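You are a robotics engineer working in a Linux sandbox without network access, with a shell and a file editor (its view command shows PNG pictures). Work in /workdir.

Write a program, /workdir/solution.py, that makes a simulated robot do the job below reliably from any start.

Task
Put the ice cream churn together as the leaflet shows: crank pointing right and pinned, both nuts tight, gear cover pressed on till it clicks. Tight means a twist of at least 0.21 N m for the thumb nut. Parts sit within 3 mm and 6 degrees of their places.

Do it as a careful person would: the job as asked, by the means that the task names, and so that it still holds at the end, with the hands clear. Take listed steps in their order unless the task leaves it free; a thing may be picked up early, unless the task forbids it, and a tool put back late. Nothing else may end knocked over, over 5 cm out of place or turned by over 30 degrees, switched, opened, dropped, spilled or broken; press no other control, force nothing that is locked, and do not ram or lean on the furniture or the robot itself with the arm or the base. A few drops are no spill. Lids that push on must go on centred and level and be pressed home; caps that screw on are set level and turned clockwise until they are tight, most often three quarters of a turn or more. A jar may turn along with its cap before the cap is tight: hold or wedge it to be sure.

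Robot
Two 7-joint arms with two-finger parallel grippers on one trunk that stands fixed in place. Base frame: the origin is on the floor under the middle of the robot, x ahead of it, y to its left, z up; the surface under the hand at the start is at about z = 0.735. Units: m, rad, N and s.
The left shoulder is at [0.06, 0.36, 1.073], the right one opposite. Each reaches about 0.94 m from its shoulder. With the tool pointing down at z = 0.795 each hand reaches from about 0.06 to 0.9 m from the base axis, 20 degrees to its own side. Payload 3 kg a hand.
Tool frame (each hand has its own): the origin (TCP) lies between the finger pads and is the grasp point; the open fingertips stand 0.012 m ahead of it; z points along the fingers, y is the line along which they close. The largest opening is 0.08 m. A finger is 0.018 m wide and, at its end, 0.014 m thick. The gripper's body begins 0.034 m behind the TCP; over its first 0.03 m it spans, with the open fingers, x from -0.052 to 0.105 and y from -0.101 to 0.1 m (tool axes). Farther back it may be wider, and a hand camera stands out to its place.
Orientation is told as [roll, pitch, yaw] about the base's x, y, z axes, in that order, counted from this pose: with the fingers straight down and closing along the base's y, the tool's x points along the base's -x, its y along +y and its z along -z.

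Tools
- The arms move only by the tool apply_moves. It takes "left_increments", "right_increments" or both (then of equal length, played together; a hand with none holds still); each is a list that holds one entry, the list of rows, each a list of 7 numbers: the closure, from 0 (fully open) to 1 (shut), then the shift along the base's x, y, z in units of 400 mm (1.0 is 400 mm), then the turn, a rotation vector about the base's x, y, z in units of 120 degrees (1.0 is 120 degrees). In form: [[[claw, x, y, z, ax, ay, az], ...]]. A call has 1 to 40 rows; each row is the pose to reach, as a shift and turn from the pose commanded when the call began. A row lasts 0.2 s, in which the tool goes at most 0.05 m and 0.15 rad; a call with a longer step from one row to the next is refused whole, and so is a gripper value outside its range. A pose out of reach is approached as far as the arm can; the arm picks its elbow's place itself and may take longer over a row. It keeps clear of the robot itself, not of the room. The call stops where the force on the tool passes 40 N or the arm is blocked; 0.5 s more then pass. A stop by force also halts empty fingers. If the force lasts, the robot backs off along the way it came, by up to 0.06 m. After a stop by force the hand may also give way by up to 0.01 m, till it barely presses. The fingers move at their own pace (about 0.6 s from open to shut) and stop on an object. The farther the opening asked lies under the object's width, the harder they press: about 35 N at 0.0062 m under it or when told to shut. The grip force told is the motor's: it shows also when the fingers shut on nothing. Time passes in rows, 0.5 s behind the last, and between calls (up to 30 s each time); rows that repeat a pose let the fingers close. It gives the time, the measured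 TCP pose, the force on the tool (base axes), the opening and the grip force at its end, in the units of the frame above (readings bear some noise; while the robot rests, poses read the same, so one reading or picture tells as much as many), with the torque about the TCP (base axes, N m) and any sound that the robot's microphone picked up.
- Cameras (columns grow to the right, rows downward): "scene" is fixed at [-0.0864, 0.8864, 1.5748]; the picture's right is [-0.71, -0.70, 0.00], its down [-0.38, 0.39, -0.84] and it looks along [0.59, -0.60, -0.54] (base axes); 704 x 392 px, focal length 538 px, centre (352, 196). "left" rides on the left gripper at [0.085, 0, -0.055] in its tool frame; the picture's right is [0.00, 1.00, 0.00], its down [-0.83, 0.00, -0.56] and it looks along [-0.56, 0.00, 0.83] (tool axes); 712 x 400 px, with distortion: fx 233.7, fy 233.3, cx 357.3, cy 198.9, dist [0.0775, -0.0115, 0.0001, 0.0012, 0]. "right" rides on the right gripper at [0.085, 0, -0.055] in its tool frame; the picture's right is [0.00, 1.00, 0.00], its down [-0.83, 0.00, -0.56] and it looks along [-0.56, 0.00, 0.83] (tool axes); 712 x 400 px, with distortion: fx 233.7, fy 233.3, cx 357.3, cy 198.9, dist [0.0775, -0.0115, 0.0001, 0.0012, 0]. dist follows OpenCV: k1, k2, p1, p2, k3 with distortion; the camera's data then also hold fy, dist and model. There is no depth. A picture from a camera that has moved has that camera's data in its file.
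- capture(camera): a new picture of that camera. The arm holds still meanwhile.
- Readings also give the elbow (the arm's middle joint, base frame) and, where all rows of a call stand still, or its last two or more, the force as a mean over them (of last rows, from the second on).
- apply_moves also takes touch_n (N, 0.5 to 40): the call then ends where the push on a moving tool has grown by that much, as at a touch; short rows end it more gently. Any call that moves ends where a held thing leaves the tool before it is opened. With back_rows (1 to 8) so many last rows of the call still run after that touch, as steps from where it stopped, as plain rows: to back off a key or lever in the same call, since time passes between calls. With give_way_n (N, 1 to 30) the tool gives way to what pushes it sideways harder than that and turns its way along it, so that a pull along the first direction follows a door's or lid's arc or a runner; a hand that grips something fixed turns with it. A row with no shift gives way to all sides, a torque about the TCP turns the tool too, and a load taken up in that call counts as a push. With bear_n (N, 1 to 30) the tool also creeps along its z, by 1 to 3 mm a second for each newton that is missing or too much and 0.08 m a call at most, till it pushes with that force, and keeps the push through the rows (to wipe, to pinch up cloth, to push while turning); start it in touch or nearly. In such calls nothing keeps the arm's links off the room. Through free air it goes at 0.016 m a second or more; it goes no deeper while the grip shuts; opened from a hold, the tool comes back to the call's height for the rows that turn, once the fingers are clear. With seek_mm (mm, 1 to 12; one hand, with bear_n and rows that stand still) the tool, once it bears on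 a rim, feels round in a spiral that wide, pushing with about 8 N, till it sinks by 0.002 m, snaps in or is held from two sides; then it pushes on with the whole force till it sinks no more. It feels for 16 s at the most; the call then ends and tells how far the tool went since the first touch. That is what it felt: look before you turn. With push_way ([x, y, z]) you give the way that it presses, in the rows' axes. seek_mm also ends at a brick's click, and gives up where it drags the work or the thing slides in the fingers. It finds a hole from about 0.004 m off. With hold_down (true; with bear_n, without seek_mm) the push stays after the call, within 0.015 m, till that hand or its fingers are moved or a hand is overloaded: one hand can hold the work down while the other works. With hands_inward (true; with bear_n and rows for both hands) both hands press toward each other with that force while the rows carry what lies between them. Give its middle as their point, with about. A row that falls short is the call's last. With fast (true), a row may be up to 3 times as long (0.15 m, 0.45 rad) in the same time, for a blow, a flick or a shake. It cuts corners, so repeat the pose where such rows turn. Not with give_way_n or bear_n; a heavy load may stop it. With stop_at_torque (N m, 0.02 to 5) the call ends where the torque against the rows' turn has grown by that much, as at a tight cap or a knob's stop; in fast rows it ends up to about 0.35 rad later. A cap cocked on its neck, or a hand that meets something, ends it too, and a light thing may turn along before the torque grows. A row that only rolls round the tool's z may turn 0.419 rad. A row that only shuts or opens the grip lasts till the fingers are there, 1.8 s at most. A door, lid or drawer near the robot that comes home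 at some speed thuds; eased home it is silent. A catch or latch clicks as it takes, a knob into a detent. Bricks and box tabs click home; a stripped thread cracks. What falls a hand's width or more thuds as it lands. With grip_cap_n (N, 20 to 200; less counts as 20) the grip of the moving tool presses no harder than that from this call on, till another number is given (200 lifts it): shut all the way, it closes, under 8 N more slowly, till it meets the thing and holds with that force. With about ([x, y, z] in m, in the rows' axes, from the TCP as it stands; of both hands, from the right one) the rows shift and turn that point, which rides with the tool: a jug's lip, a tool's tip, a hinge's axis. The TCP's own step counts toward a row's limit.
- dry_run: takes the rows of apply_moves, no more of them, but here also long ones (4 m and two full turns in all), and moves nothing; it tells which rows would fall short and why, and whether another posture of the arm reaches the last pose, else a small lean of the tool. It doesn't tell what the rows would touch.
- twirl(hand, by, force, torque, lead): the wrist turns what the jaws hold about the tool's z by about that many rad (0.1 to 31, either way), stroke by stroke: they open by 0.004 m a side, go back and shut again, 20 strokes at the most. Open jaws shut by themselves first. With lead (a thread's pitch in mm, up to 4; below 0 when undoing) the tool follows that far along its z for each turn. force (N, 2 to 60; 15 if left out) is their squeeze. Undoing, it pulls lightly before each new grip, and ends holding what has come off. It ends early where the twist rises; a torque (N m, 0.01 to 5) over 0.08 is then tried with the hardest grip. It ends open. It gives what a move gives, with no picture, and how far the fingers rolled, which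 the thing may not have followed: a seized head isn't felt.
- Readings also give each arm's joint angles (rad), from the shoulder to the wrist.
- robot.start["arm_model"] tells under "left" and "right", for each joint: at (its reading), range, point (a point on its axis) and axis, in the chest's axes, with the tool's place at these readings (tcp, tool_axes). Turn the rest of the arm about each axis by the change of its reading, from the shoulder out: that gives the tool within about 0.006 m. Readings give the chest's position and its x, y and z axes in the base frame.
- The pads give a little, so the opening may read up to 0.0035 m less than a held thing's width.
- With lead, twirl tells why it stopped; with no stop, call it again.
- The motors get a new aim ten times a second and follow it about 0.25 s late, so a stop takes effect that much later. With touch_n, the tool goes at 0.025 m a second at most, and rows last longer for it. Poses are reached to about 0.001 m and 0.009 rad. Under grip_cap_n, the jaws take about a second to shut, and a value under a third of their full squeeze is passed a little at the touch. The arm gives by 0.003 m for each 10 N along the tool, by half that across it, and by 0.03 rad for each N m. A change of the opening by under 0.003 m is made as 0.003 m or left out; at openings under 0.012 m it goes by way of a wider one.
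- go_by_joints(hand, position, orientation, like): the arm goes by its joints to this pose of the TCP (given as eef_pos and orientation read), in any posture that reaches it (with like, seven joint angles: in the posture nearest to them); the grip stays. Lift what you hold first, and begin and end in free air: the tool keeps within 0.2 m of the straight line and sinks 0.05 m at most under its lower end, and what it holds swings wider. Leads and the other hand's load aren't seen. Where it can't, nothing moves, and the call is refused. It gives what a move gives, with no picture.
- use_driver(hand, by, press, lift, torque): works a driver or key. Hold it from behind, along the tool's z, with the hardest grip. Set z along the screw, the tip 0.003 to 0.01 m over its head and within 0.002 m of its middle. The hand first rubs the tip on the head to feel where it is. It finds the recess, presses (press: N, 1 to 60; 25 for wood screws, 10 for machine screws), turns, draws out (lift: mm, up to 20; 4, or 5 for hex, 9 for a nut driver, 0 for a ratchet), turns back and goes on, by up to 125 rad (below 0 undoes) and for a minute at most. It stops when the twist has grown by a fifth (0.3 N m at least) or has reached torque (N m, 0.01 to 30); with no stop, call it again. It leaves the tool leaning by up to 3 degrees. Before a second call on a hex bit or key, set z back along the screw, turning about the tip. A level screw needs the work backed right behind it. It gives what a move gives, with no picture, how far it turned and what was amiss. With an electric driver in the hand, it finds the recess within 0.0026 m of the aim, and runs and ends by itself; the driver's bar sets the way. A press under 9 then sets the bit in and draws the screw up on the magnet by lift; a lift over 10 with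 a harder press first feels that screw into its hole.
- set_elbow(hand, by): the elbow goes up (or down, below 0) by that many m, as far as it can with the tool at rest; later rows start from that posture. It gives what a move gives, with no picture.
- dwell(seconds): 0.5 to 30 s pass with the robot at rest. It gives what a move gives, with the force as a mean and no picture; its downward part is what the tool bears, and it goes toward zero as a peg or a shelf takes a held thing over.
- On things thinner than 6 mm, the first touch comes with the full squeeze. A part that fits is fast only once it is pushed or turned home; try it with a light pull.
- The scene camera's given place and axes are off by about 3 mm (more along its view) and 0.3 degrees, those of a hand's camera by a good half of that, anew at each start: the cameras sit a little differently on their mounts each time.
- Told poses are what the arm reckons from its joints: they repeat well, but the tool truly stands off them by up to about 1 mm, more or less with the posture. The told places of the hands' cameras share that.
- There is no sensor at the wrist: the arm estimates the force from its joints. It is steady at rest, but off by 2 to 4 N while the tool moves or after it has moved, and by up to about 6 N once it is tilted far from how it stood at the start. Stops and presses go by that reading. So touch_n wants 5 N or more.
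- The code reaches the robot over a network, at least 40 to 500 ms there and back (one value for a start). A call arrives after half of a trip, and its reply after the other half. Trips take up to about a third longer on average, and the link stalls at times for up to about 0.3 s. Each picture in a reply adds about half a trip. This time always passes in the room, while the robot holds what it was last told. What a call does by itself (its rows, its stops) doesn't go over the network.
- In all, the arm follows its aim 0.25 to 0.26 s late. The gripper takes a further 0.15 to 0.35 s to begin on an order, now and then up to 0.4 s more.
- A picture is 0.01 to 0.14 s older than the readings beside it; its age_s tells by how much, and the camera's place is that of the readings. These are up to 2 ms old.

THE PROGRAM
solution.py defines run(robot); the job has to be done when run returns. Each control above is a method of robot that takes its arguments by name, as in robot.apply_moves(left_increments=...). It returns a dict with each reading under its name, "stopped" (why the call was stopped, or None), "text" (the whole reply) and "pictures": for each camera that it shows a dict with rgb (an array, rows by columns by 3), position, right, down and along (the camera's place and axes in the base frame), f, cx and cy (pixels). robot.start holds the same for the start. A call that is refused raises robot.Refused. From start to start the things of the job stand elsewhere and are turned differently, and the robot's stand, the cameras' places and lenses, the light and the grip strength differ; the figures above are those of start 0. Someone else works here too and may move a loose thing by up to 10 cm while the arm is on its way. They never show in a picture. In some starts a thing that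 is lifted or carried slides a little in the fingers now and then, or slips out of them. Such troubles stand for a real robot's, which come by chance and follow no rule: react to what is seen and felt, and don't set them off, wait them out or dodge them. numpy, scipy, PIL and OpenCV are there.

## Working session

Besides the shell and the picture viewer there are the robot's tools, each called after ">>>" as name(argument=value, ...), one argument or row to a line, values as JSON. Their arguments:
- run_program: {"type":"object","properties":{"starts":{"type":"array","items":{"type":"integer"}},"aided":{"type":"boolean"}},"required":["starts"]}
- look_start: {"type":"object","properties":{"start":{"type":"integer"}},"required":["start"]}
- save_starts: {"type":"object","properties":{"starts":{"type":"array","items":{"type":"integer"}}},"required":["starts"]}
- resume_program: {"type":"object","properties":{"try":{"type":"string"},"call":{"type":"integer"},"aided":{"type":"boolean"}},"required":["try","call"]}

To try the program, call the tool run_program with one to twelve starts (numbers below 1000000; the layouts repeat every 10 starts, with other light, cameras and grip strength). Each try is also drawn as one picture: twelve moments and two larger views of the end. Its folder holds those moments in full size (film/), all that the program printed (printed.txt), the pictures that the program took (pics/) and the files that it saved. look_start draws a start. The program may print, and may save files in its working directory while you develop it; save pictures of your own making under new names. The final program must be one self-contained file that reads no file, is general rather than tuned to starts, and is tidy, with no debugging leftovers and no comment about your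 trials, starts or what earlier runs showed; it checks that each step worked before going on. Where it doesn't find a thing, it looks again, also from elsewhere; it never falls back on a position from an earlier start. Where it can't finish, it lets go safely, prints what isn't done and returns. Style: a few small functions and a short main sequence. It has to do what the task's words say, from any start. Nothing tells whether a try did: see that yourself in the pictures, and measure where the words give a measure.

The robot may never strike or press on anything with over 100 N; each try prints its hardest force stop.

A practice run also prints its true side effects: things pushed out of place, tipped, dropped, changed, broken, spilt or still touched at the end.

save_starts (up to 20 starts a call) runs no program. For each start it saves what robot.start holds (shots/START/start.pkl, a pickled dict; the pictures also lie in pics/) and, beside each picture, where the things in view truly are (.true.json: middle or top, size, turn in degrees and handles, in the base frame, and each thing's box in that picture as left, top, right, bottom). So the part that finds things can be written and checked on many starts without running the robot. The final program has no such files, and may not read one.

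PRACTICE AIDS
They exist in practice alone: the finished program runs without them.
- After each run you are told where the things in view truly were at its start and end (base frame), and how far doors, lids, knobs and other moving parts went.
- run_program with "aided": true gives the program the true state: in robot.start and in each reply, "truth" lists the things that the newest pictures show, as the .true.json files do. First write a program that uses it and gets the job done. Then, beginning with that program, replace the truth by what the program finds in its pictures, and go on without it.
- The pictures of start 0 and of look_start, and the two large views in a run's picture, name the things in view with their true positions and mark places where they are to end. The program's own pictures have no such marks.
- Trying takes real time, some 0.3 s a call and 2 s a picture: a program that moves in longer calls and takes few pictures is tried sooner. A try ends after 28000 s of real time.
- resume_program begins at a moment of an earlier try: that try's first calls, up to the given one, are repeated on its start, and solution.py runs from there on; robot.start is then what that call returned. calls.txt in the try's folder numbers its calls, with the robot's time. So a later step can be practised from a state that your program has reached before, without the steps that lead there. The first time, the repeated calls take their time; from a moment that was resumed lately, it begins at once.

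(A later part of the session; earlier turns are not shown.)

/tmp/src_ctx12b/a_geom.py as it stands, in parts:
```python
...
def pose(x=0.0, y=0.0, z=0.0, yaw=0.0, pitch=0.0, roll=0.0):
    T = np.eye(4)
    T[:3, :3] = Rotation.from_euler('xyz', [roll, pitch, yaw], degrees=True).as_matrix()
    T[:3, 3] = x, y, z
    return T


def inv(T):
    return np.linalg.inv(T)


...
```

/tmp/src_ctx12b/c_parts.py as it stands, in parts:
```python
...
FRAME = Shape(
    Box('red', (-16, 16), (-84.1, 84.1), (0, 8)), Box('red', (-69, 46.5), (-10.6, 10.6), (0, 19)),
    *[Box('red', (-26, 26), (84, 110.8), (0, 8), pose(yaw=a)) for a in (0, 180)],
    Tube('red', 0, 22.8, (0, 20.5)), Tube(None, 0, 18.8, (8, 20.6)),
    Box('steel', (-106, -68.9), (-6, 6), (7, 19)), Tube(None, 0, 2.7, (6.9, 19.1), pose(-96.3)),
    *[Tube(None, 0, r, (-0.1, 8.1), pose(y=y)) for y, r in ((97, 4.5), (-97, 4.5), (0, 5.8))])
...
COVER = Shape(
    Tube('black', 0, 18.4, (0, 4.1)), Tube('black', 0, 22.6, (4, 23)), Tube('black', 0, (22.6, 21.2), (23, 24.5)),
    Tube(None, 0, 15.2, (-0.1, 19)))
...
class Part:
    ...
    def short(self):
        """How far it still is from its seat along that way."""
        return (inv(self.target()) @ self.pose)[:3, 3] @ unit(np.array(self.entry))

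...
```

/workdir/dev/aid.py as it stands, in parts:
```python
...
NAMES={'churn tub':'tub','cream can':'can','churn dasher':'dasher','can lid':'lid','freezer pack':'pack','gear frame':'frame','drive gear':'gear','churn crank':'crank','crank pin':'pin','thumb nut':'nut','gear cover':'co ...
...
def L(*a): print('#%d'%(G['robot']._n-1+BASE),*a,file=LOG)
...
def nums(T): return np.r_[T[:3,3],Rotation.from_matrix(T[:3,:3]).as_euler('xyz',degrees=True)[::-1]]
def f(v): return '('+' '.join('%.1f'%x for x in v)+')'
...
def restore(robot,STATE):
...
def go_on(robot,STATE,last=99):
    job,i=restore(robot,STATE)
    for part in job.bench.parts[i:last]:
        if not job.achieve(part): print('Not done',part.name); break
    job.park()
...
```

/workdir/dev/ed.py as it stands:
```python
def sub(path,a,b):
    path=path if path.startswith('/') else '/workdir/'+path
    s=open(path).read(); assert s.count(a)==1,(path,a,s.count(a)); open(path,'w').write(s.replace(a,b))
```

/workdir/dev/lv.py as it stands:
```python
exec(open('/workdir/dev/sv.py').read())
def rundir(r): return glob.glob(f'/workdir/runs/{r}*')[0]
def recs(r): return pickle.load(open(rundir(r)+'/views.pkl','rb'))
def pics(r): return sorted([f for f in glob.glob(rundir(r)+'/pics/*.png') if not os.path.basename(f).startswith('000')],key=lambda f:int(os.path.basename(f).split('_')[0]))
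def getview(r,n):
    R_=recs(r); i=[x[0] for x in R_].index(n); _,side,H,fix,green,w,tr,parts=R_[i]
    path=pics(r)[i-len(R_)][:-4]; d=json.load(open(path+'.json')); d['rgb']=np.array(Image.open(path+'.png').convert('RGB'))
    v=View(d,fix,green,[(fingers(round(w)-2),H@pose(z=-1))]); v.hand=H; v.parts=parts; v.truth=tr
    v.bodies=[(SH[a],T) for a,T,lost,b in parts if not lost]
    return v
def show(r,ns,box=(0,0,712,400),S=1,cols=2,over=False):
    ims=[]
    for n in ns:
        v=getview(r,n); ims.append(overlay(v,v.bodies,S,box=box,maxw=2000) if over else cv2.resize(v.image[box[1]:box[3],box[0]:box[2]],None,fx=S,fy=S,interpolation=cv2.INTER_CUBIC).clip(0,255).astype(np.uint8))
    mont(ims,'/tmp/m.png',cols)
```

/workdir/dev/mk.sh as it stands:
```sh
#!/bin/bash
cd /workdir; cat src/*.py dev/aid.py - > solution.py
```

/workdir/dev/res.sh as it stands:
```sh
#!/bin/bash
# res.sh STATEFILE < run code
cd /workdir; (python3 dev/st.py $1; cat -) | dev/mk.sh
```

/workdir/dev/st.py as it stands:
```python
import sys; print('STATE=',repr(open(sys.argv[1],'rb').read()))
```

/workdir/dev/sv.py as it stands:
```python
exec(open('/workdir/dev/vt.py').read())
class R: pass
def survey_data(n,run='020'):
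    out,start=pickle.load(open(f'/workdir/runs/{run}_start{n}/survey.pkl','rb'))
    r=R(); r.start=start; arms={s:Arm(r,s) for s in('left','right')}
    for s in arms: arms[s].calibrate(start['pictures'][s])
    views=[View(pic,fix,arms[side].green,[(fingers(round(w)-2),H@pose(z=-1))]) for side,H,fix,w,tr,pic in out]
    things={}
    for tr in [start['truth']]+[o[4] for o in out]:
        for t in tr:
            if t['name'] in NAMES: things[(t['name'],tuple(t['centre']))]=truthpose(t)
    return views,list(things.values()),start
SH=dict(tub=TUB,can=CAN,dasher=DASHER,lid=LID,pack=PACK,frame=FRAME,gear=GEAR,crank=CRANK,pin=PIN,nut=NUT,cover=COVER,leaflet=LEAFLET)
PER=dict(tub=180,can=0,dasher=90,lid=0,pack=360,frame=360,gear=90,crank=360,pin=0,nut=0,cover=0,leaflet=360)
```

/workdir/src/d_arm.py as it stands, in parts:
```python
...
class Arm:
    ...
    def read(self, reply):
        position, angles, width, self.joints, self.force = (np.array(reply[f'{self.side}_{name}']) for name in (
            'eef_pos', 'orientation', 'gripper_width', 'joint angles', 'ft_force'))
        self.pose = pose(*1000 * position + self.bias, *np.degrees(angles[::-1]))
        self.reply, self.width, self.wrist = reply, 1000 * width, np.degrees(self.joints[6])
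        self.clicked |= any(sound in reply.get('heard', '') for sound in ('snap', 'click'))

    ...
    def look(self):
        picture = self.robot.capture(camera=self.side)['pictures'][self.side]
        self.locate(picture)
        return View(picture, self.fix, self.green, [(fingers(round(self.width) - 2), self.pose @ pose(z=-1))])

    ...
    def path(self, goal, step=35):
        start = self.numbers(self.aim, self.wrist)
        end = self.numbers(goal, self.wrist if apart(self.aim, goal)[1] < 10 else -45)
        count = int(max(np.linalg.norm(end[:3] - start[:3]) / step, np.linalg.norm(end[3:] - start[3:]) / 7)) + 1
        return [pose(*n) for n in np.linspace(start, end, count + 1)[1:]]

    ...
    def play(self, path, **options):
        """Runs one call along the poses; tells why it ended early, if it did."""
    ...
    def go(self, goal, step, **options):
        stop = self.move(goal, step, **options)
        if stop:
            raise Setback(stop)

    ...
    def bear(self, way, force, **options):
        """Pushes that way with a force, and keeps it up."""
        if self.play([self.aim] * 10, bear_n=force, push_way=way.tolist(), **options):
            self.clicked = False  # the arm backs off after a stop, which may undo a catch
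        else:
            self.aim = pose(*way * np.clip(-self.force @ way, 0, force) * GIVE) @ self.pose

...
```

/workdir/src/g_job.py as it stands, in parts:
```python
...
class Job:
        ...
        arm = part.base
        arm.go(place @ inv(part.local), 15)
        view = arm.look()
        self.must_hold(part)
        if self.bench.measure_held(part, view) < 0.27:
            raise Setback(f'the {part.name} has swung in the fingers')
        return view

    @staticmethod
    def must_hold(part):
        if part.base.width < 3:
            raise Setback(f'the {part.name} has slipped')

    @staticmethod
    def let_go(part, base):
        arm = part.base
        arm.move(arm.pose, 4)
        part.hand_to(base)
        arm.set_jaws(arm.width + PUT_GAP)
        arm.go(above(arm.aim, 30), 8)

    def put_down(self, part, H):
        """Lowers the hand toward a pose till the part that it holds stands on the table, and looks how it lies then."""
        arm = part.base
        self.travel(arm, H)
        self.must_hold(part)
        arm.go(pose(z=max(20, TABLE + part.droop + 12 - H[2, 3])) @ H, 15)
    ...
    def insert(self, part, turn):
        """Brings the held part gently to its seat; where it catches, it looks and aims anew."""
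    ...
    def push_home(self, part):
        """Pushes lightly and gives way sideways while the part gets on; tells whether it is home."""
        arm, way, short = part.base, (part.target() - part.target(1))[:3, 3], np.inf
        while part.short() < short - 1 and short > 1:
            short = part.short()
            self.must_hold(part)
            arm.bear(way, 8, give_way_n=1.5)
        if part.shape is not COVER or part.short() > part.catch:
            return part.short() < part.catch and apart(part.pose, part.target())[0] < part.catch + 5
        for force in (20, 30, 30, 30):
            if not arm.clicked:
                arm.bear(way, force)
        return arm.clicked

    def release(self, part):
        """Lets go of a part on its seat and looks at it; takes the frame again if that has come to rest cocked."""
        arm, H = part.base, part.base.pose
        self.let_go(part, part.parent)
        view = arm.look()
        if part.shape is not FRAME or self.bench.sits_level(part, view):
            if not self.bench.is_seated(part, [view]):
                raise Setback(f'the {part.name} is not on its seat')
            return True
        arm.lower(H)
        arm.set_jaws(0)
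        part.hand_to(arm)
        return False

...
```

```bash
cd /workdir; awk '/===== frame/{on=1} /===== nut/{on=0} on' runs/062_start114/log.txt | cut -c1-200; echo; grep -E 'RECOVER|find|take|PUT|SHOVE|DRAG|PULL|CHECK|LEAN|left the|blocked|=====' runs/062_start112/log.txt | cut -c1-170
```

```text
#141 ===== frame t=319 cpu 76
#146   churn d (-0.7 -0.6 -0.1) true-est (0.7 -0.9 -0.2) yaw 0
#148    pinch w6.5 (724.0 86.3 878.7 0.3 -0.2 -0.1) F (0.6 0.5 0.2) true-est (0.6 -1.3 1.0) yaw 0 tilt 0/0
#155   churn d (0.3 0.7 0.1) true-est (0.4 -1.6 -0.2) yaw 0
#157    pinch w6.5 (723.9 86.0 879.0 -89.0 0.1 0.0) F (1.3 1.8 2.0) true-est (0.4 -1.6 1.0) yaw 0 tilt 0/0
#160 take frame right (849.5 -158.6 753.7 -12.7 -18.0 -0.0) -> (685.5 86.0 881.6 0.7 -18.0 0.0) cpu 82
#164   meas frame q0.82 d (-0.1 0.5 0.0 0.1) true-est (1.0 -0.7 -0.3) yaw -0 tilt 0/0
#167   meas frame q0.68 d (-0.3 -0.0 0.0 0.0) true-est (1.3 -0.7 -0.3) yaw -0 tilt 0/0
#171   took w21.8
#175   held frame q0.66 d (0.3 0.1 -0.8 -0.0 0.2 -0.0) true-est (-0.1 -0.8 0.4) yaw -1 tilt 0/0
#175   churn d (-0.5 -0.8 -0.0) true-est (0.9 -0.8 -0.2) yaw 0
#177     r (683.2 85.4 884.0 0.4 -18.5 0.2) F (-0.7 -1.4 -1.6) w21.8 TOUCH 
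#181   held frame q0.70 d (0.2 -0.1 -0.2 -0.0 0.0 -0.0) true-est (-0.2 -0.7 0.7) yaw -0 tilt 1/1
#181   churn d (-0.1 0.1 -0.1) true-est (1.0 -0.9 -0.2) yaw 0
#183     r (683.0 85.9 883.7 0.5 -18.8 0.0) F (-1.6 -0.4 -1.5) w21.8 TOUCH 
#187   held frame q0.70 d (0.1 -0.1 -0.1 -0.1 -0.1 0.0) true-est (-0.2 -0.8 1.1) yaw 0 tilt 1/1
#187   churn d (0.1 0.0 0.0) true-est (0.9 -0.9 -0.2) yaw 0
#189     r (684.0 85.4 900.8 1.1 -18.7 -0.4) F (0.9 -0.4 -1.8) w21.8 TOUCH 
#190   BEAR 8 moved (-1.3 0.0 -5.7)
#191   BEAR 8 moved (0.2 0.6 -12.7)
#195   held frame q0.66 d (0.1 -0.1 0.0 -0.3 0.1 -0.0) true-est (-0.7 -0.7 1.3) yaw 0 tilt 1/1
#195   churn d (0.1 -0.1 -0.0) true-est (0.9 -0.8 -0.2) yaw 0
#197     r (681.6 86.0 899.8 0.0 -18.7 -0.6) F (1.8 -1.1 -1.4) w21.8 TOUCH 
#198   BEAR 8 moved (-1.4 0.4 -6.6)
#202   held frame q0.71 d (0.3 0.2 -0.3 0.5 -0.7 -0.7) true-est (-0.9 -0.7 1.4) yaw 0 tilt 0/0
#202   churn d (-0.1 -0.0 0.0) true-est (0.9 -0.8 -0.2) yaw 0
#204     r (683.5 85.6 883.9 0.4 -17.9 0.7) F (-0.9 0.2 -2.2) w21.8 TOUCH 
#208   held frame q0.67 d (-0.1 -0.1 0.1 -0.2 -0.0 -0.0) true-est (-0.6 -0.9 0.5) yaw 0 tilt 0/0
#208   churn d (0.0 -0.1 0.0) true-est (0.9 -0.7 -0.2) yaw 0
#210     r (682.9 84.6 884.0 0.4 -17.8 0.8) F (-1.6 -0.6 1.8) w21.8 TOUCH 
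#214   held frame q0.71 d (0.1 0.1 -0.1 0.1 0.5 0.7) true-est (-0.7 -0.9 1.0) yaw -0 tilt 1/1
#214   churn d (0.1 0.2 -0.1) true-est (0.8 -0.9 -0.2) yaw 0
#216     r (684.8 87.3 902.5 0.2 -18.0 0.1) F (-1.0 -2.0 -0.6) w21.8 TOUCH 
#217   BEAR 8 moved (-0.7 -0.6 -3.2)
#218   BEAR 8 moved (-0.7 -0.1 -2.8)
#219   BEAR 8 moved (0.4 -0.9 -3.4)
#223   held frame q0.69 d (0.3 -0.1 0.0 -0.5 -1.8 0.8) true-est (-1.0 -1.1 0.6) yaw 0 tilt 2/1
#223   churn d (-0.2 0.1 0.0) true-est (1.0 -1.0 -0.2) yaw 0
#225     r (684.5 84.0 901.8 0.5 -16.6 -0.8) F (-1.1 -1.4 0.6) w21.8 TOUCH 
#229   held frame q0.64 d (0.0 0.0 0.2 0.3 0.0 0.0) true-est (-0.5 -0.7 0.3) yaw 0 tilt 1/1
#229   churn d (0.1 -0.2 -0.1) true-est (0.9 -0.9 -0.2) yaw 0
#231     r (680.7 87.6 901.6 0.6 -16.7 -0.6) F (1.1 1.2 -0.9) w21.8 TOUCH 
#232   BEAR 8 moved (-1.7 -0.4 -2.1)
#235   held frame q0.70 d (-0.4 0.0 -0.2 -0.0 -1.2 -0.7) true-est (-0.7 -1.0 1.3) yaw -0 tilt 1/1
#235   churn d (0.1 0.0 0.0) true-est (0.8 -0.9 -0.2) yaw 0
#237     r (681.7 84.0 901.0 0.7 -15.6 0.0) F (1.8 0.0 0.0) w21.8 TOUCH 
#238   BEAR 8 moved (0.6 0.6 -15.5)
#239   BEAR 8 moved (0.0 -0.4 -4.5)
#240   in frame (0.3 -0.6 -0.7 0.7 -1.7 0.2)
#244   level 0.6 true-est (1.0 -0.8 -0.3) yaw -0 tilt 0/1
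#244   meas frame q0.61 d (-0.3 0.1 0.0 0.1) true-est (1.4 -0.8 -0.3) yaw -0 tilt 0/0

#0 ===== tub t=0 cpu 1
#10 take nut right (640.8 126.8 750.0 32.5 0.0 0.0) -> (775.0 -100.0 750.0 30.0 0.0 0.0) cpu 41
#19 PUT DOWN nut (775.0 -100.0 750.0) tilt 0
#38 find nut near (774.9 -99.4 744.0) yaw -94 tilt 0 true-est (2.1 0.4 -0.0) yaw 0 tilt 0/0
#51 PULLED (825.8 108.5 735.0 -5.7 0.0 0.0) [('left', '(645.0 51.9 913.2 -69.6 -0.2 -0.0)')]
#55 CHECK lost ['tub', 'nut']
#60 find tub wide (724.0 83.0 809.2) yaw 0 tilt 0 true-est (1.0 -0.0 -0.2) yaw -0 tilt 0/0
#60 find nut wide (775.0 -99.6 744.0) yaw -7 tilt 0 
#71 find nut near (775.3 -99.3 744.0) yaw -81 tilt 0 true-est (1.7 0.3 -0.0) yaw 0 tilt 0/0
#71 ===== can t=175 cpu 73
#71 take can left (847.0 300.2 823.0 -3.6 -6.0 0.0) -> (723.8 83.3 837.0 -44.5 -6.0 0.0) cpu 74
#88     l (724.3 83.2 907.0 -44.5 -6.7 0.3) F (0.0 -0.1 0.0) w65.8 the held thing left the tool 
#89 RECOVER the can has slipped
#101 find can wide LOST
#115 find can wide LOST
#125 find SEATED can True true-est (1.0 0.0 -0.0) yaw 0 tilt 0/0
#125 ===== dasher t=291 cpu 91
#125 take dasher left (841.2 450.9 855.0 -2.3 -6.0 0.0) -> (724.7 84.0 873.0 0.4 -6.0 0.0) cpu 101
#146 ===== lid t=340 cpu 103
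#146 take pack left (771.2 404.4 839.0 13.1 -6.0 -0.0) -> (834.9 499.9 839.0 15.0 -6.0 0.0) cpu 120
#156 PUT DOWN pack (834.9 499.9 839.0) tilt 6
#175 find pack near (825.2 500.8 789.8) yaw 0 tilt 0 true-est (-0.2 0.2 0.2) yaw -0 tilt 0/0
#175 take lid left (743.9 284.8 759.0 -90.5 0.0 0.0) -> (725.0 83.8 864.0 -29.6 0.0 0.0) cpu 125
#197 ===== pack t=446 cpu 126
#197 take pack left (689.7 405.1 839.0 -0.9 0.0 0.0) -> (785.3 83.4 853.0 0.3 0.0 0.0) cpu 130
#219 ===== pack t=490 cpu 132
#219 take pack left (835.1 500.8 839.0 0.3 -6.0 0.0) -> (663.6 82.8 853.0 -179.6 -6.0 0.0) cpu 132
#242 ===== frame t=535 cpu 133
#261 take frame right (861.6 -191.4 753.7 17.5 -18.0 0.0) -> (685.4 82.9 881.6 0.4 -18.0 0.0) cpu 139
#283 ===== nut t=612 cpu 140
#283 take nut right (774.4 -101.6 754.6 68.6 -18.0 0.0) -> (719.9 177.7 898.1 44.7 -18.0 0.0) cpu 142
#323 ===== nut t=856 cpu 144
#323 take nut left (588.1 328.5 750.0 -8.9 0.0 0.0) -> (724.2 -13.6 893.5 -29.6 0.0 0.0) cpu 145
#360 ===== gear t=1119 cpu 148
#360 take gear right (712.9 -271.6 761.5 -26.3 -6.0 -0.0) -> (721.6 82.3 897.5 46.0 -6.0 0.0) cpu 152
#365 RECOVER the gear does not lie as planned
#365 take gear right (713.3 -272.2 761.5 25.5 -6.0 0.0) -> (721.5 82.4 897.5 31.0 -6.0 0.0) cpu 153
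#386 ===== cover t=1165 cpu 155
#386 take cover right (637.0 -277.2 753.0 15.5 -6.0 0.0) -> (722.6 82.3 897.5 30.0 -6.0 0.0) cpu 157
#407 ===== crank t=1203 cpu 158
#407 take crank right (697.4 -149.1 750.4 72.4 0.0 0.0) -> (644.6 55.2 879.0 90.1 0.0 0.0) cpu 159
#418     r (699.4 -150.3 879.5 73.5 0.1 -0.1) F (-0.8 0.1 -2.6) w0.0 the held thing left the tool 
#418 RECOVER stopped in row 5 (right hand): the held thing left the tool; the commanded pose is now the measured one
#431 find crank wide (801.5 -140.7 747.4) yaw -75 tilt 180 
#442 find crank near (802.6 -140.9 747.4) yaw -75 tilt 180 true-est (1.4 -0.1 -0.4) yaw 0 tilt 180/180
#442 take crank right (773.6 -169.2 750.4 104.6 0.0 0.0) -> (775.2 -209.5 750.4 -30.0 0.0 0.0) cpu 178
#452 PUT DOWN crank (775.2 -209.5 750.4) tilt 0
#471 find crank near (773.7 -250.6 747.4) yaw 150 tilt 180 true-est (1.3 0.6 -0.4) yaw 0 tilt 180/180
#471 take crank right (768.5 -207.3 752.8 150.3 48.0 0.0) -> (741.8 -263.0 791.0 -60.0 -42.0 0.0) cpu 188
#481 PUT DOWN crank (741.8 -263.0 791.0) tilt 42
#501 find crank near (776.4 -250.3 765.1) yaw -59 tilt 90 true-est (4.6 1.3 -0.1) yaw 0 tilt 90/90
#501 take crank right (749.0 -272.9 791.0 120.8 -42.0 0.0) -> (731.5 -245.1 752.8 120.0 48.0 -0.0) cpu 195
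#512 PUT DOWN crank (731.5 -245.1 752.8) tilt 48
#532 find crank near (778.1 -250.3 747.4) yaw -60 tilt 0 true-est (-0.1 1.3 -0.4) yaw 0 tilt 0/0
#532 take crank right (795.4 -265.1 750.4 29.6 0.0 0.0) -> (644.6 55.2 879.0 90.1 0.0 0.0) cpu 199
#556 ===== pin t=1510 cpu 201
#556 take pin right (622.4 -66.6 771.1 64.5 -18.0 0.0) -> (623.0 79.7 898.6 44.2 -18.0 0.0) cpu 202
```

```bash
cd /workdir; for f in runs/04[3-9]*/log.txt runs/05*/log.txt runs/06*/log.txt; do awk -v f=$f '/===== frame/{on=1;n=0;t=""} /===== nut/{if(on)print f, "tries",n,t; on=0} on&&/held frame/{n++} on&&/take frame/{t=t" "$8" "$9" "$10" >"$15" "$16}' $f; done | sed 's/runs\///; s/\/log.txt//' | cut -c1-160
```

```text
043_start20 tries 1  7.1 -24.0 -0.0) >2.3 -24.0
043_start21 tries 5  2.5 -12.0 0.0) >-3.2 -12.0
043_start23 tries 1  4.8 -24.0 -0.0) >-2.8 -24.0
043_start24 tries 1  -12.6 -18.0 -0.0) >0.4 -18.0
043_start26 tries 1  1.9 -18.0 0.0) >0.0 -18.0
043_start27 tries 1  2.9 -18.0 0.0) >2.7 -18.0
045_start3 tries 6  -175.4 30.0 -0.0) >177.7 30.0
047_start50 tries 1  7.4 -24.0 0.0) >4.5 -24.0
047_start51 tries 1  2.6 -12.0 0.0) >-0.1 -12.0
047_start55 tries 2  4.4 -12.0 0.0) >2.9 -12.0 5.3 -6.0 0.0) >2.9 -6.0
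047_start56 tries 5  1.9 -18.0 -0.0) >-0.8 -18.0
047_start58 tries 1  -1.4 -18.0 0.0) >-3.4 -18.0
047_start59 tries 3  1.4 -18.0 0.0) >5.5 -18.0
049_start60 tries 1  7.2 -24.0 -0.0) >4.5 -24.0
049_start61 tries 1  2.7 -12.0 0.0) >-1.7 -12.0 2.9 -12.0 0.0) >-1.7 -12.0
049_start65 tries 1  4.5 -12.0 0.0) >4.1 -12.0
049_start68 tries 1  -1.4 -18.0 0.0) >-2.6 -18.0
049_start69 tries 1  -178.5 24.0 0.0) >95.7 24.0
051_start70 tries 2  7.5 -24.0 0.0) >4.8 -24.0
051_start71 tries 1  2.7 -12.0 0.0) >0.1 -12.0
051_start72 tries 1  17.7 -18.0 -0.0) >0.2 -18.0 17.5 -18.0 0.0) >0.3 -18.0
051_start73 tries 1  -175.0 30.0 -0.0) >176.7 30.0 3.2 -12.0 0.0) >-3.5 -12.0
051_start74 tries 1  -12.6 -18.0 -0.0) >0.3 -18.0
051_start75 tries 1  4.6 -12.0 -0.0) >3.0 -12.0 94.9 -24.0 -0.0) >93.1 -24.0 86.1 -6.0 0.0) >93.1 -6.0
051_start76 tries 1  2.1 -18.0 0.0) >0.0 -18.0 2.5 -18.0 -0.0) >0.0 -18.0 2.6 -18.0 0.0) >0.0 -18.0
051_start79 tries 1  1.4 -24.0 -0.0) >5.3 -24.0 1.1 -18.0 0.0) >5.5 -18.0
053_start80 tries 1  7.4 -18.0 0.0) >3.2 -18.0
053_start81 tries 1  2.5 -12.0 0.0) >-2.9 -12.0
053_start82 tries 2  17.7 -18.0 0.0) >0.3 -18.0 17.5 -18.0 0.0) >0.4 -18.0
053_start85 tries 1  4.2 -6.0 -0.0) >3.8 -6.0
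053_start87 tries 1  2.9 -18.0 0.0) >3.5 -18.0
053_start88 tries 1  -1.5 -18.0 0.0) >-2.4 -18.0
053_start89 tries 2  1.3 -18.0 0.0) >0.7 -18.0
062_start112 tries 1  17.5 -18.0 0.0) >0.4 -18.0
062_start114 tries 10  -12.7 -18.0 -0.0) >0.7 -18.0
```

```bash
cd /workdir; ls runs/062_start114/*.pkl | tr '\n' ' '; cat > /tmp/exp_head.py <<'EOF'
def tr(robot, arm, tag):
    c = robot.capture(camera=arm.side)
    print(tag, f(nums(arm.pose)), 'F', f(arm.force), 'T', arm.reply[arm.side+'_torque'], [(NAMES[t['name']], t['centre'], t['yaw'], t['tilt']) for t in c['truth'] if NAMES.get(t['name']) in ('frame', 'dasher', 'tub')])
EOF
(cat /tmp/exp_head.py; cat <<'EOF'
def run(robot):
    job, i = restore(robot, STATE); arm = job.arms[1]; arm.read(robot.start); arm.aim = arm.pose; arm.opening = 0
    tr(robot, arm, 'start'); arm.look()
    for name, ds in (('y', [(0,1.5),(0,-1.5)]), ('x', [(1.5,0),(-1.5,0)]), ('y3', [(0,3),(0,-3)]), ('x3', [(3,0),(-3,0)])):
        A = arm.aim
        for d in ds + [(0, 0)]:
            arm.play([pose(*d) @ A] * 3); tr(robot, arm, name + str(d))
EOF
) | bash dev/res.sh runs/062_start114/state_141.pkl
```

```text
runs/062_start114/state_0.pkl runs/062_start114/state_10.pkl runs/062_start114/state_118.pkl runs/062_start114/state_141.pkl runs/062_start114/state_22.pkl runs/062_start114/state_244.pkl runs/062_start114/state_284.pkl runs/062_start114/state_31.pkl runs/062_start114/state_321.pkl runs/062_start114/state_341.pkl runs/062_start114/state_363.pkl runs/062_start114/state_386.pkl runs/062_start114/state_53.pkl runs/062_start114/state_75.pkl runs/062_start114/state_96.pkl runs/062_start114/views.pkl 
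```

>>> resume_program(
  try="062_start114",
  call=178,
  aided=true,
)

```text
start 114: the program ran to its end; ended at 416 s after 26 calls; force stops 0; side effects: churn frame is still touched; picture: runs/063_start114/film.png
truly, at the start (base frame, m): churn tub middle [0.759, 0.11, 0.809], turned -93.0 degrees; cream can middle [0.874, 0.291, 0.784], turned -111.0 degrees; churn dasher middle [0.864, 0.406, 0.799], turned -97.0 degrees; can lid middle [0.723, 0.325, 0.746], turned -97.0 degrees; freezer pack middle [0.745, 0.451, 0.79], turned -94.0 degrees; freezer pack middle [0.641, 0.463, 0.79], turned -65.0 degrees; gear frame middle [0.86, -0.161, 0.745], turned -103.0 degrees; drive gear middle [0.706, -0.281, 0.748], turned -108.0 degrees; churn crank middle [0.621, -0.136, 0.747], turned -88.0 degrees; crank pin middle [0.625, -0.065, 0.753], turned -90.0 degrees; thumb nut middle [0.603, 0.309, 0.744], turned -89.0 degrees; thumb nut middle [0.602, 0.237, 0.744], turned -81.0 degrees; gear cover middle [0.62, -0.256, 0.747], turned -70.0 degrees
truly, at the end (base frame, m): churn tub middle [0.725, 0.085, 0.809], turned -89.0 degrees; cream can middle [0.725, 0.085, 0.798], turned -122.0 degrees; churn dasher middle [0.725, 0.085, 0.817], turned -89.0 degrees; can lid middle [0.724, 0.084, 0.851], turned 167.0 degrees; freezer pack middle [0.675, 0.085, 0.804], turned 90.0 degrees; freezer pack middle [0.775, 0.084, 0.804], turned -91.0 degrees; gear frame middle [0.694, 0.085, 0.875], turned -89.0 degrees; drive gear middle [0.706, -0.281, 0.748], turned -108.0 degrees; churn crank middle [0.621, -0.136, 0.747], turned -88.0 degrees; crank pin middle [0.625, -0.065, 0.753], turned -90.0 degrees; thumb nut middle [0.603,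 0.309, 0.744], turned -89.0 degrees; thumb nut middle [0.602, 0.237, 0.744], turned -81.0 degrees; gear cover middle [0.62, -0.256, 0.747], turned -70.0 degrees; leaflet middle [1.093, 0.127, 0.868], turned -88.0 degrees
 0.07] [('tub', [0.725, 0.085, 0.809], -89.0, 0), ('dasher', [0.725, 0.085, 0.817], -89.0, 0), ('frame', [0.694, 0.085, 0.875], -89.0, 1)]
y(0, -1.5) (682.7 85.3 883.2 0.5 -19.6 -0.3) F (-1.8 1.2 6.3) T [0.27, -0.27, 0.13] [('tub', [0.725, 0.085, 0.809], -89.0, 0), ('dasher', [0.724, 0.085, 0.817], -89.0, 0), ('frame', [0.694, 0.084, 0.875], -89.0, 1)]
y(0, 0) (683.1 85.7 883.1 0.6 -19.6 -0.3) F (-2.5 -1.4 7.2) T [0.11, -0.22, 0.31] [('tub', [0.725, 0.085, 0.809], -89.0, 0), ('dasher', [0.725, 0.085, 0.817], -89.0, 0), ('frame', [0.694, 0.085, 0.875], -89.0, 1)]
x(1.5, 0) (683.2 85.8 883.2 0.6 -19.4 -0.4) F (-7.3 -3.6 8.3) T [0.12, -0.17, 0.33] [('tub', [0.725, 0.085, 0.809], -89.0, 0), ('dasher', [0.725, 0.085, 0.817], -89.0, 0), ('frame', [0.694, 0.085, 0.875], -89.0, 1)]
x(-1.5, 0) (682.6 85.5 883.1 0.4 -19.7 -0.3) F (-0.9 0.6 6.6) T [0.05, -0.39, 0.1] [('tub', [0.725, 0.085, 0.809], -89.0, 0), ('dasher', [0.724, 0.085, 0.817], -89.0, 0), ('frame', [0.694, 0.085, 0.875], -90.0, 1)]
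x(0, 0) (683.0 85.8 883.1 0.5 -19.6 -0.4) F (-2.3 -1.2 6.2) T [0.04, -0.2, 0.19] [('tub', [0.725, 0.085, 0.809], -89.0, 0), ('dasher', [0.725, 0.085, 0.817], -89.0, 0), ('frame', [0.694, 0.085, 0.875], -89.0, 1)]
y3(0, 3) (683.0 86.6 883.0 0.6 -19.5 -0.5) F (-4.9 -5.9 7.7) T [-0.04, -0.18, 0.26] [('tub', [0.725, 0.085, 0.809], -89.0, 0), ('dasher', [0.725, 0.085, 0.817], -89.0, 0), ('frame', [0.694, 0.086, 0.875], -89.0, 1)]
y3(0, -3) (682.8 84.6 883.4 0.6 -19.6 -0.2) F (0.4 1.5 6.2) T [0.31, 0.02, 0.26] [('tub', [0.725, 0.085, 0.809], -89.0, 0), ('dasher', [0.724, 0.084, 0.817], -89.0, 1), ('frame', [0.694, 0.084, 0.875], -89.0, 1)]
y3(0, 0) (683.1 85.4 883.0 0.5 -19.6 -0.3) F (-0.1 -1.7 7.2) T [0.28, 0.11, 0.31] [('tub', [0.725, 0.085, 0.809], -89.0, 0), ('dasher', [0.725, 0.085, 0.817], -89.0, 0), ('frame', [0.694, 0.085, 0.875], -89.0, 1)]
x3(3, 0) (683.2 85.7 883.1 0.6 -19.3 -0.4) F (-8.5 -5.4 7.5) T [0.23, 0.06, 0.29] [('tub', [0.725, 0.085, 0.809], -89.0, 0), ('dasher', [0.725, 0.085, 0.817], -89.0, 0), ('frame', [0.694, 0.085, 0.875], -89.0, 1)]
x3(-3, 0) (681.9 85.2 883.1 0.4 -19.7 -0.4) F (2.5 -0.6 4.0) T [0.07, -0.07, 0.13] [('tub', [0.725, 0.085, 0.809], -89.0, 0), ('dasher', [0.724, 0.084, 0.817], -89.0, 1), ('frame', [0.693, 0.084, 0.875], -90.0, 1)]
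x3(0, 0) (683.0 86.0 883.2 0.4 -19.6 -0.4) F (-1.6 -2.9 5.4) T [0.16, -0.01, 0.05] [('tub', [0.725, 0.085, 0.809], -89.0, 0), ('dasher', [0.725, 0.085, 0.817], -89.0, 0), ('frame', [0.694, 0.085, 0.875], -89.0, 1)]
```

```bash
cd /workdir; cat > /tmp/exp_head.py <<'EOF'
def tr(robot, arm, tag):
    c = robot.capture(camera=arm.side)
    print(tag, f(nums(arm.pose)), 'F', f(arm.force), [(NAMES[t['name']][0], *[round(1000*x) for x in t['centre']], t['tilt']) for t in c['truth'] if NAMES.get(t['name']) in ('frame', 'dasher')])
EOF
(cat /tmp/exp_head.py; cat <<'EOF'
def run(robot):
    job, i = restore(robot, STATE); arm = job.arms[1]; arm.read(robot.start); arm.aim = arm.pose; arm.opening = 0
    arm.play([pose(z=z) @ arm.aim for z in (2, 4, 6, 8)]); arm.look(); A = arm.aim; tr(robot, arm, 'lifted')
    for d in [(0, 0), (0, 2), (2, 0), (-2, 0), (0, -2), (0, 0), (0, 2), (2, 0), (-2, 0), (0, -2)]:
        arm.play([A, pose(*d) @ A, pose(*d) @ A]); tr(robot, arm, '  up' + str(d))
        arm.play([pose(*d, -z) @ A for z in (2, 4, 6, 8, 9)]); tr(robot, arm, 'down' + str(d))
EOF
) | bash dev/res.sh runs/062_start114/state_141.pkl
```

```text
(no output)
```

>>> resume_program(
  try="062_start114",
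  call=178,
  aided=true,
)

```text
start 114: the program ran to its end; ended at 435 s after 43 calls; force stops 0; side effects: churn frame is still touched; picture: runs/064_start114/film.png
truly, at the start (base frame, m): churn tub middle [0.759, 0.11, 0.809], turned -93.0 degrees; cream can middle [0.874, 0.291, 0.784], turned -111.0 degrees; churn dasher middle [0.864, 0.406, 0.799], turned -97.0 degrees; can lid middle [0.723, 0.325, 0.746], turned -97.0 degrees; freezer pack middle [0.745, 0.451, 0.79], turned -94.0 degrees; freezer pack middle [0.641, 0.463, 0.79], turned -65.0 degrees; gear frame middle [0.86, -0.161, 0.745], turned -103.0 degrees; drive gear middle [0.706, -0.281, 0.748], turned -108.0 degrees; churn crank middle [0.621, -0.136, 0.747], turned -88.0 degrees; crank pin middle [0.625, -0.065, 0.753], turned -90.0 degrees; thumb nut middle [0.603, 0.309, 0.744], turned -89.0 degrees; thumb nut middle [0.602, 0.237, 0.744], turned -81.0 degrees; gear cover middle [0.62, -0.256, 0.747], turned -70.0 degrees
truly, at the end (base frame, m): churn tub middle [0.725, 0.085, 0.809], turned -89.0 degrees; cream can middle [0.725, 0.085, 0.798], turned -122.0 degrees; can lid middle [0.725, 0.085, 0.851], turned 167.0 degrees; freezer pack middle [0.675, 0.085, 0.804], turned 90.0 degrees; freezer pack middle [0.775, 0.084, 0.804], turned -91.0 degrees; gear frame middle [0.694, 0.084, 0.873], turned -89.0 degrees; drive gear middle [0.706, -0.281, 0.748], turned -108.0 degrees; churn crank middle [0.621, -0.136, 0.747], turned -88.0 degrees; crank pin middle [0.625, -0.065, 0.753], turned -90.0 degrees; thumb nut middle [0.603, 0.309, 0.744], turned -89.0 degrees; thumb nut middle [0.602, 0.237, 0.744], turned -81.0 degrees; gear cover middle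 [0.62, -0.256, 0.747], turned -70.0 degrees; leaflet middle [1.093, 0.127, 0.868], turned -88.0 degrees
lifted (682.6 85.1 886.8 0.7 -18.7 -0.6) F (0.7 -1.1 -4.5) [('f', 694, 84, 878, 1)]
  up(0, 0) (682.7 85.2 886.9 0.7 -18.8 -0.5) F (0.6 -1.1 -4.5) [('f', 694, 84, 878, 1)]
down(0, 0) (683.2 85.6 881.9 0.6 -19.1 -0.1) F (-1.0 -4.1 4.0) [('f', 694, 85, 873, 1)]
  up(0, 2) (682.8 86.8 886.6 0.5 -18.8 -0.6) F (0.3 -3.4 -3.0) [('f', 694, 86, 878, 1)]
down(0, 2) (682.8 86.5 882.2 0.5 -19.0 -0.1) F (-3.0 -6.5 4.7) [('f', 694, 86, 873, 1)]
  up(2, 0) (683.3 85.5 887.0 0.8 -18.7 -0.5) F (-4.0 -2.1 -2.2) [('f', 695, 85, 878, 0)]
down(2, 0) (683.2 86.1 883.6 0.7 -19.3 -0.5) F (-6.8 -3.0 7.5) [('f', 694, 85, 875, 1)]
  up(-2, 0) (681.5 84.8 887.2 0.7 -18.9 -0.5) F (2.2 -1.6 -1.4) [('f', 693, 84, 879, 1)]
down(-2, 0) (681.4 85.0 882.0 0.6 -19.1 -0.2) F (1.9 -2.1 3.6) [('f', 693, 84, 873, 1)]
  up(0, -2) (681.9 84.4 886.6 1.0 -18.7 -0.6) F (0.4 2.8 -3.5) [('f', 693, 84, 878, 0)]
down(0, -2) (682.6 84.6 881.9 0.7 -19.1 -0.3) F (-2.5 1.3 4.0) [('f', 694, 84, 873, 1)]
  up(0, 0) (682.7 84.5 886.6 0.8 -18.8 -0.5) F (0.3 0.4 -3.7) [('f', 694, 84, 878, 0)]
down(0, 0) (683.0 85.1 881.9 0.6 -19.2 -0.3) F (-0.4 -0.5 4.8) [('f', 694, 85, 873, 1)]
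  up(0, 2) (682.8 86.7 886.2 0.6 -18.8 -0.7) F (1.3 -3.8 -3.4) [('f', 694, 86, 878, 0)]
down(0, 2) (682.9 86.5 881.9 0.4 -19.0 -0.2) F (-2.9 -7.3 3.6) [('f', 694, 86, 873, 0)]
  up(2, 0) (683.4 85.9 886.6 0.8 -18.7 -0.6) F (-3.0 -1.6 -1.1) [('f', 695, 85, 878, 0)]
down(2, 0) (683.2 86.1 883.8 0.7 -19.3 -0.5) F (-7.5 -5.4 8.9) [('f', 694, 85, 875, 1)]
  up(-2, 0) (681.5 85.2 886.8 0.7 -18.9 -0.5) F (3.3 -0.2 -1.9) [('f', 693, 84, 878, 0)]
down(-2, 0) (681.4 85.3 881.8 0.6 -19.1 -0.2) F (2.3 -1.9 2.9) [('f', 693, 84, 873, 0)]
  up(0, -2) (682.0 84.5 887.1 0.9 -18.8 -0.4) F (2.3 2.1 -3.0) [('f', 693, 84, 879, 0)]
down(0, -2) (682.4 84.4 881.8 0.8 -19.1 -0.2) F (0.2 2.3 4.4) [('f', 694, 84, 873, 0)]
```

```bash
cd /workdir; cat $(ls -d runs/* | tail -1)/printed.txt
```

```text
lifted (682.6 85.1 886.8 0.7 -18.7 -0.6) F (0.7 -1.1 -4.5) [('f', 694, 84, 878, 1)]
  up(0, 0) (682.7 85.2 886.9 0.7 -18.8 -0.5) F (0.6 -1.1 -4.5) [('f', 694, 84, 878, 1)]
down(0, 0) (683.2 85.6 881.9 0.6 -19.1 -0.1) F (-1.0 -4.1 4.0) [('f', 694, 85, 873, 1)]
  up(0, 2) (682.8 86.8 886.6 0.5 -18.8 -0.6) F (0.3 -3.4 -3.0) [('f', 694, 86, 878, 1)]
down(0, 2) (682.8 86.5 882.2 0.5 -19.0 -0.1) F (-3.0 -6.5 4.7) [('f', 694, 86, 873, 1)]
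  up(2, 0) (683.3 85.5 887.0 0.8 -18.7 -0.5) F (-4.0 -2.1 -2.2) [('f', 695, 85, 878, 0)]
down(2, 0) (683.2 86.1 883.6 0.7 -19.3 -0.5) F (-6.8 -3.0 7.5) [('f', 694, 85, 875, 1)]
  up(-2, 0) (681.5 84.8 887.2 0.7 -18.9 -0.5) F (2.2 -1.6 -1.4) [('f', 693, 84, 879, 1)]
down(-2, 0) (681.4 85.0 882.0 0.6 -19.1 -0.2) F (1.9 -2.1 3.6) [('f', 693, 84, 873, 1)]
  up(0, -2) (681.9 84.4 886.6 1.0 -18.7 -0.6) F (0.4 2.8 -3.5) [('f', 693, 84, 878, 0)]
down(0, -2) (682.6 84.6 881.9 0.7 -19.1 -0.3) F (-2.5 1.3 4.0) [('f', 694, 84, 873, 1)]
  up(0, 0) (682.7 84.5 886.6 0.8 -18.8 -0.5) F (0.3 0.4 -3.7) [('f', 694, 84, 878, 0)]
down(0, 0) (683.0 85.1 881.9 0.6 -19.2 -0.3) F (-0.4 -0.5 4.8) [('f', 694, 85, 873, 1)]
  up(0, 2) (682.8 86.7 886.2 0.6 -18.8 -0.7) F (1.3 -3.8 -3.4) [('f', 694, 86, 878, 0)]
down(0, 2) (682.9 86.5 881.9 0.4 -19.0 -0.2) F (-2.9 -7.3 3.6) [('f', 694, 86, 873, 0)]
  up(2, 0) (683.4 85.9 886.6 0.8 -18.7 -0.6) F (-3.0 -1.6 -1.1) [('f', 695, 85, 878, 0)]
down(2, 0) (683.2 86.1 883.8 0.7 -19.3 -0.5) F (-7.5 -5.4 8.9) [('f', 694, 85, 875, 1)]
  up(-2, 0) (681.5 85.2 886.8 0.7 -18.9 -0.5) F (3.3 -0.2 -1.9) [('f', 693, 84, 878, 0)]
down(-2, 0) (681.4 85.3 881.8 0.6 -19.1 -0.2) F (2.3 -1.9 2.9) [('f', 693, 84, 873, 0)]
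  up(0, -2) (682.0 84.5 887.1 0.9 -18.8 -0.4) F (2.3 2.1 -3.0) [('f', 693, 84, 879, 0)]
down(0, -2) (682.4 84.4 881.8 0.8 -19.1 -0.2) F (0.2 2.3 4.4) [('f', 694, 84, 873, 0)]
```

```bash
cd /workdir; python3 - <<'EOF'
import sys; sys.path.insert(0,'dev')
from ed import sub
sub('src/g_job.py', """            arm.bear(way, 8, give_way_n=1.5)
        if part.shape is not COVER or part.short() > part.catch:
""", """            arm.bear(way, 8, give_way_n=1.5)
        if part.shape is FRAME:
            self.jiggle(part)
        if part.shape is not COVER or part.short() > part.catch:
""")
sub('src/g_job.py', """    def release(self, part):
""", """    @staticmethod
    def jiggle(frame):
        \"\"\"Lifts the frame a little and lowers it anew, as long as it stays up on the shoulder of the dasher's shaft.\"\"\"
        arm, H = frame.base, frame.base.pose
        for x, y in (-1, 0), (1.5, 0), (-2, 0), (0, 2), (0, -2):
            if frame.catch < frame.short() < 4:
                arm.go(pose(x, y, 4.5) @ H, 3)
                arm.go(pose(x, y, -6) @ H, 2)

    def release(self, part):
""")
EOF
cat >> dev/aid.py <<'EOF'
_jig=Job.jiggle
def _jiggle(fr):
    a=fr.short(); n=G['robot']._n; _jig(fr); L('  JIGGLE %.1f -> %.1f calls %d'%(a,fr.short(),G['robot']._n-n))
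Job.jiggle=staticmethod(_jiggle)
EOF
bash dev/res.sh runs/062_start114/state_141.pkl <<'EOF'
def run(robot): go_on(robot, STATE, 7)
EOF
```

```text
(no output)
```

>>> resume_program(
  try="062_start114",
  call=141,
  aided=true,
)

```text
start 114: the program ran to its end; ended at 405 s after 44 calls; force stops 0; side effects: none; picture: runs/065_start114/film.png
truly, at the start (base frame, m): churn tub middle [0.759, 0.11, 0.809], turned -93.0 degrees; cream can middle [0.874, 0.291, 0.784], turned -111.0 degrees; churn dasher middle [0.864, 0.406, 0.799], turned -97.0 degrees; can lid middle [0.723, 0.325, 0.746], turned -97.0 degrees; freezer pack middle [0.745, 0.451, 0.79], turned -94.0 degrees; freezer pack middle [0.641, 0.463, 0.79], turned -65.0 degrees; gear frame middle [0.86, -0.161, 0.745], turned -103.0 degrees; drive gear middle [0.706, -0.281, 0.748], turned -108.0 degrees; churn crank middle [0.621, -0.136, 0.747], turned -88.0 degrees; crank pin middle [0.625, -0.065, 0.753], turned -90.0 degrees; thumb nut middle [0.603, 0.309, 0.744], turned -89.0 degrees; thumb nut middle [0.602, 0.237, 0.744], turned -81.0 degrees; gear cover middle [0.62, -0.256, 0.747], turned -70.0 degrees
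truly, at the end (base frame, m): churn tub middle [0.725, 0.085, 0.809], turned -89.0 degrees; cream can middle [0.725, 0.084, 0.798], turned -122.0 degrees; churn dasher middle [0.725, 0.085, 0.817], turned -89.0 degrees; can lid middle [0.725, 0.085, 0.851], turned 167.0 degrees; freezer pack middle [0.675, 0.085, 0.804], turned 90.0 degrees; freezer pack middle [0.775, 0.084, 0.804], turned -91.0 degrees; gear frame middle [0.693, 0.085, 0.873], turned -89.0 degrees; drive gear middle [0.706, -0.281, 0.748], turned -108.0 degrees; churn crank middle [0.621, -0.136, 0.747], turned -88.0 degrees; crank pin middle [0.625, -0.065, 0.753], turned -90.0 degrees; thumb nut middle [0.603, 0.309, 0.744], turned -89.0 degrees; thumb nut middle [0.602, 0.237, 0.744], turned -81.0 degrees; gear cover middle [0.62, -0.256, 0.747], turned -70.0 degrees
```

```bash
cd /workdir; cut -c1-170 $(ls -d runs/* | tail -1)/log.txt
```

```text
#141 ===== frame t=319 cpu 5
#146   churn d (-0.5 -0.8 -0.1) true-est (0.5 -0.6 -0.2) yaw 0
#148    pinch w6.5 (724.8 86.2 878.8 0.7 0.1 0.2) F (0.7 0.3 0.8) true-est (0.3 -1.0 1.0) yaw 0 tilt 0/0
#155   churn d (-0.3 0.7 0.0) true-est (0.7 -1.3 -0.2) yaw 0
#157    pinch w6.5 (724.5 86.1 878.6 -89.4 -0.1 -0.1) F (1.0 0.7 1.8) true-est (0.7 -1.3 1.0) yaw 0 tilt 0/0
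#160 take frame right (849.5 -158.6 753.7 -12.7 -18.0 -0.0) -> (685.5 86.0 881.6 0.7 -18.0 0.0) cpu 11
#164   meas frame q0.81 d (-0.4 0.4 0.0 0.1) true-est (1.3 -0.6 -0.3) yaw -0 tilt 0/0
#167   meas frame q0.72 d (0.1 0.1 0.0 0.0) true-est (1.2 -0.7 -0.3) yaw -0 tilt 0/0
#171   took w21.8
#175   held frame q0.71 d (0.7 -0.0 -3.4 -0.2 0.5 0.0) true-est (-1.4 -1.0 1.3) yaw -0 tilt 0/0
#175   churn d (-0.2 -0.6 -0.0) true-est (0.9 -0.7 -0.2) yaw 0
#177     r (682.6 85.8 882.2 0.3 -18.8 0.1) F (-0.1 0.0 -2.5) w21.8 TOUCH 
#178   JIGGLE -0.1 -> -0.1 calls 0
#178   in frame (0.4 0.5 -0.1 -0.2 -1.1 -0.0)
#182   level 0.6 true-est (0.5 -1.2 -0.3) yaw 0 tilt 0/1
#182   meas frame q0.59 d (-0.4 0.2 0.0 0.1) true-est (1.0 -1.2 -0.3) yaw 0 tilt 0/0
```

```bash
cd /workdir; python3 - <<'EOF' > /tmp/exp2.py
exec(open('/workdir/dev/lv.py').read())
R=recs('062_start114'); r=[x for x in R if x[0]==181][0]
H=r[2]; P={a:T for a,T,l,b in r[7]}
print('LOCAL=np.array(%s)'%(inv(H)@P['frame']).round(5).tolist()); print('TUBP=np.array(%s)'%P['tub'].round(5).tolist())
EOF
(cat /tmp/exp2.py /tmp/exp_head.py; cat <<'EOF'
def run(robot):
    job, i = restore(robot, STATE); arm = job.arms[1]; arm.read(robot.start); arm.opening = 0; arm.look()
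    fr = job.bench.parts[6]; fr.base, fr.local = arm, LOCAL; job.bench.tub.local = TUBP; G['turn'] = pose()
    arm.aim = pose(z=-5) @ arm.pose
    tr(robot, arm, 'start')
    ok = job.push_home(fr); tr(robot, arm, str(ok))
    print(ok and job.release(fr)); tr(robot, arm, 'end')
EOF
) | bash dev/res.sh runs/062_start114/state_141.pkl
```

```text
(no output)
```

>>> resume_program(
  try="062_start114",
  call=178,
  aided=true,
)

```text
start 114: the program ran to its end; ended at 408 s after 11 calls; force stops 0; side effects: none; picture: runs/066_start114/film.png
truly, at the start (base frame, m): churn tub middle [0.759, 0.11, 0.809], turned -93.0 degrees; cream can middle [0.874, 0.291, 0.784], turned -111.0 degrees; churn dasher middle [0.864, 0.406, 0.799], turned -97.0 degrees; can lid middle [0.723, 0.325, 0.746], turned -97.0 degrees; freezer pack middle [0.745, 0.451, 0.79], turned -94.0 degrees; freezer pack middle [0.641, 0.463, 0.79], turned -65.0 degrees; gear frame middle [0.86, -0.161, 0.745], turned -103.0 degrees; drive gear middle [0.706, -0.281, 0.748], turned -108.0 degrees; churn crank middle [0.621, -0.136, 0.747], turned -88.0 degrees; crank pin middle [0.625, -0.065, 0.753], turned -90.0 degrees; thumb nut middle [0.603, 0.309, 0.744], turned -89.0 degrees; thumb nut middle [0.602, 0.237, 0.744], turned -81.0 degrees; gear cover middle [0.62, -0.256, 0.747], turned -70.0 degrees
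truly, at the end (base frame, m): churn tub middle [0.725, 0.085, 0.809], turned -89.0 degrees; cream can middle [0.725, 0.084, 0.798], turned -122.0 degrees; churn dasher middle [0.725, 0.085, 0.817], turned -89.0 degrees; can lid middle [0.725, 0.085, 0.851], turned 167.0 degrees; freezer pack middle [0.675, 0.085, 0.804], turned 90.0 degrees; freezer pack middle [0.775, 0.084, 0.804], turned -91.0 degrees; gear frame middle [0.693, 0.085, 0.873], turned -89.0 degrees; drive gear middle [0.706, -0.281, 0.748], turned -108.0 degrees; churn crank middle [0.621, -0.136, 0.747], turned -88.0 degrees; crank pin middle [0.625, -0.065, 0.753], turned -90.0 degrees; thumb nut middle [0.603, 0.309, 0.744], turned -89.0 degrees; thumb nut middle [0.602, 0.237, 0.744], turned -81.0 degrees; gear cover middle [0.62, -0.256, 0.747], turned -70.0 degrees; leaflet middle [1.093, 0.127, 0.868], turned -88.0 degrees
start (683.0 85.8 883.2 0.7 -19.4 -0.4) F (-0.2 0.4 5.5) [('f', 694, 85, 875, 1)]
True (682.3 85.7 881.6 0.6 -19.3 -0.1) F (-0.4 -3.2 5.7) [('f', 693, 85, 873, 1)]
True
end (681.7 85.4 910.4 0.6 -18.8 -0.2) F (0.8 -0.5 0.8) [('d', 725, 85, 817, 0), ('f', 693, 85, 873, 0)]
```

```bash
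cd /workdir; cut -c1-170 $(ls -d runs/* | tail -1)/log.txt
```

```text
#142   OFFSET (213.0 485.8 -176.8)
#146   JIGGLE 1.4 -> -0.4 calls 2
#147   in frame (-0.9 0.5 -0.4 0.1 -0.9 -0.2)
#151   level 0.7 true-est (0.8 -0.8 -0.3) yaw 0 tilt 0/1
#151   meas frame q0.59 d (-0.3 0.1 -0.0 0.1) true-est (1.2 -0.8 -0.3) yaw 0 tilt 0/0
```

```bash
cd /workdir; cat src/*.py > solution.py; rm -rf /tmp/src_ctx12c; cp -r src /tmp/src_ctx12c; awk 'length>125{print FILENAME":"FNR": "length}' src/*.py; md5sum solution.py
```

```text
6b7e84b367e02c43b95889b870739b8d  solution.py
```

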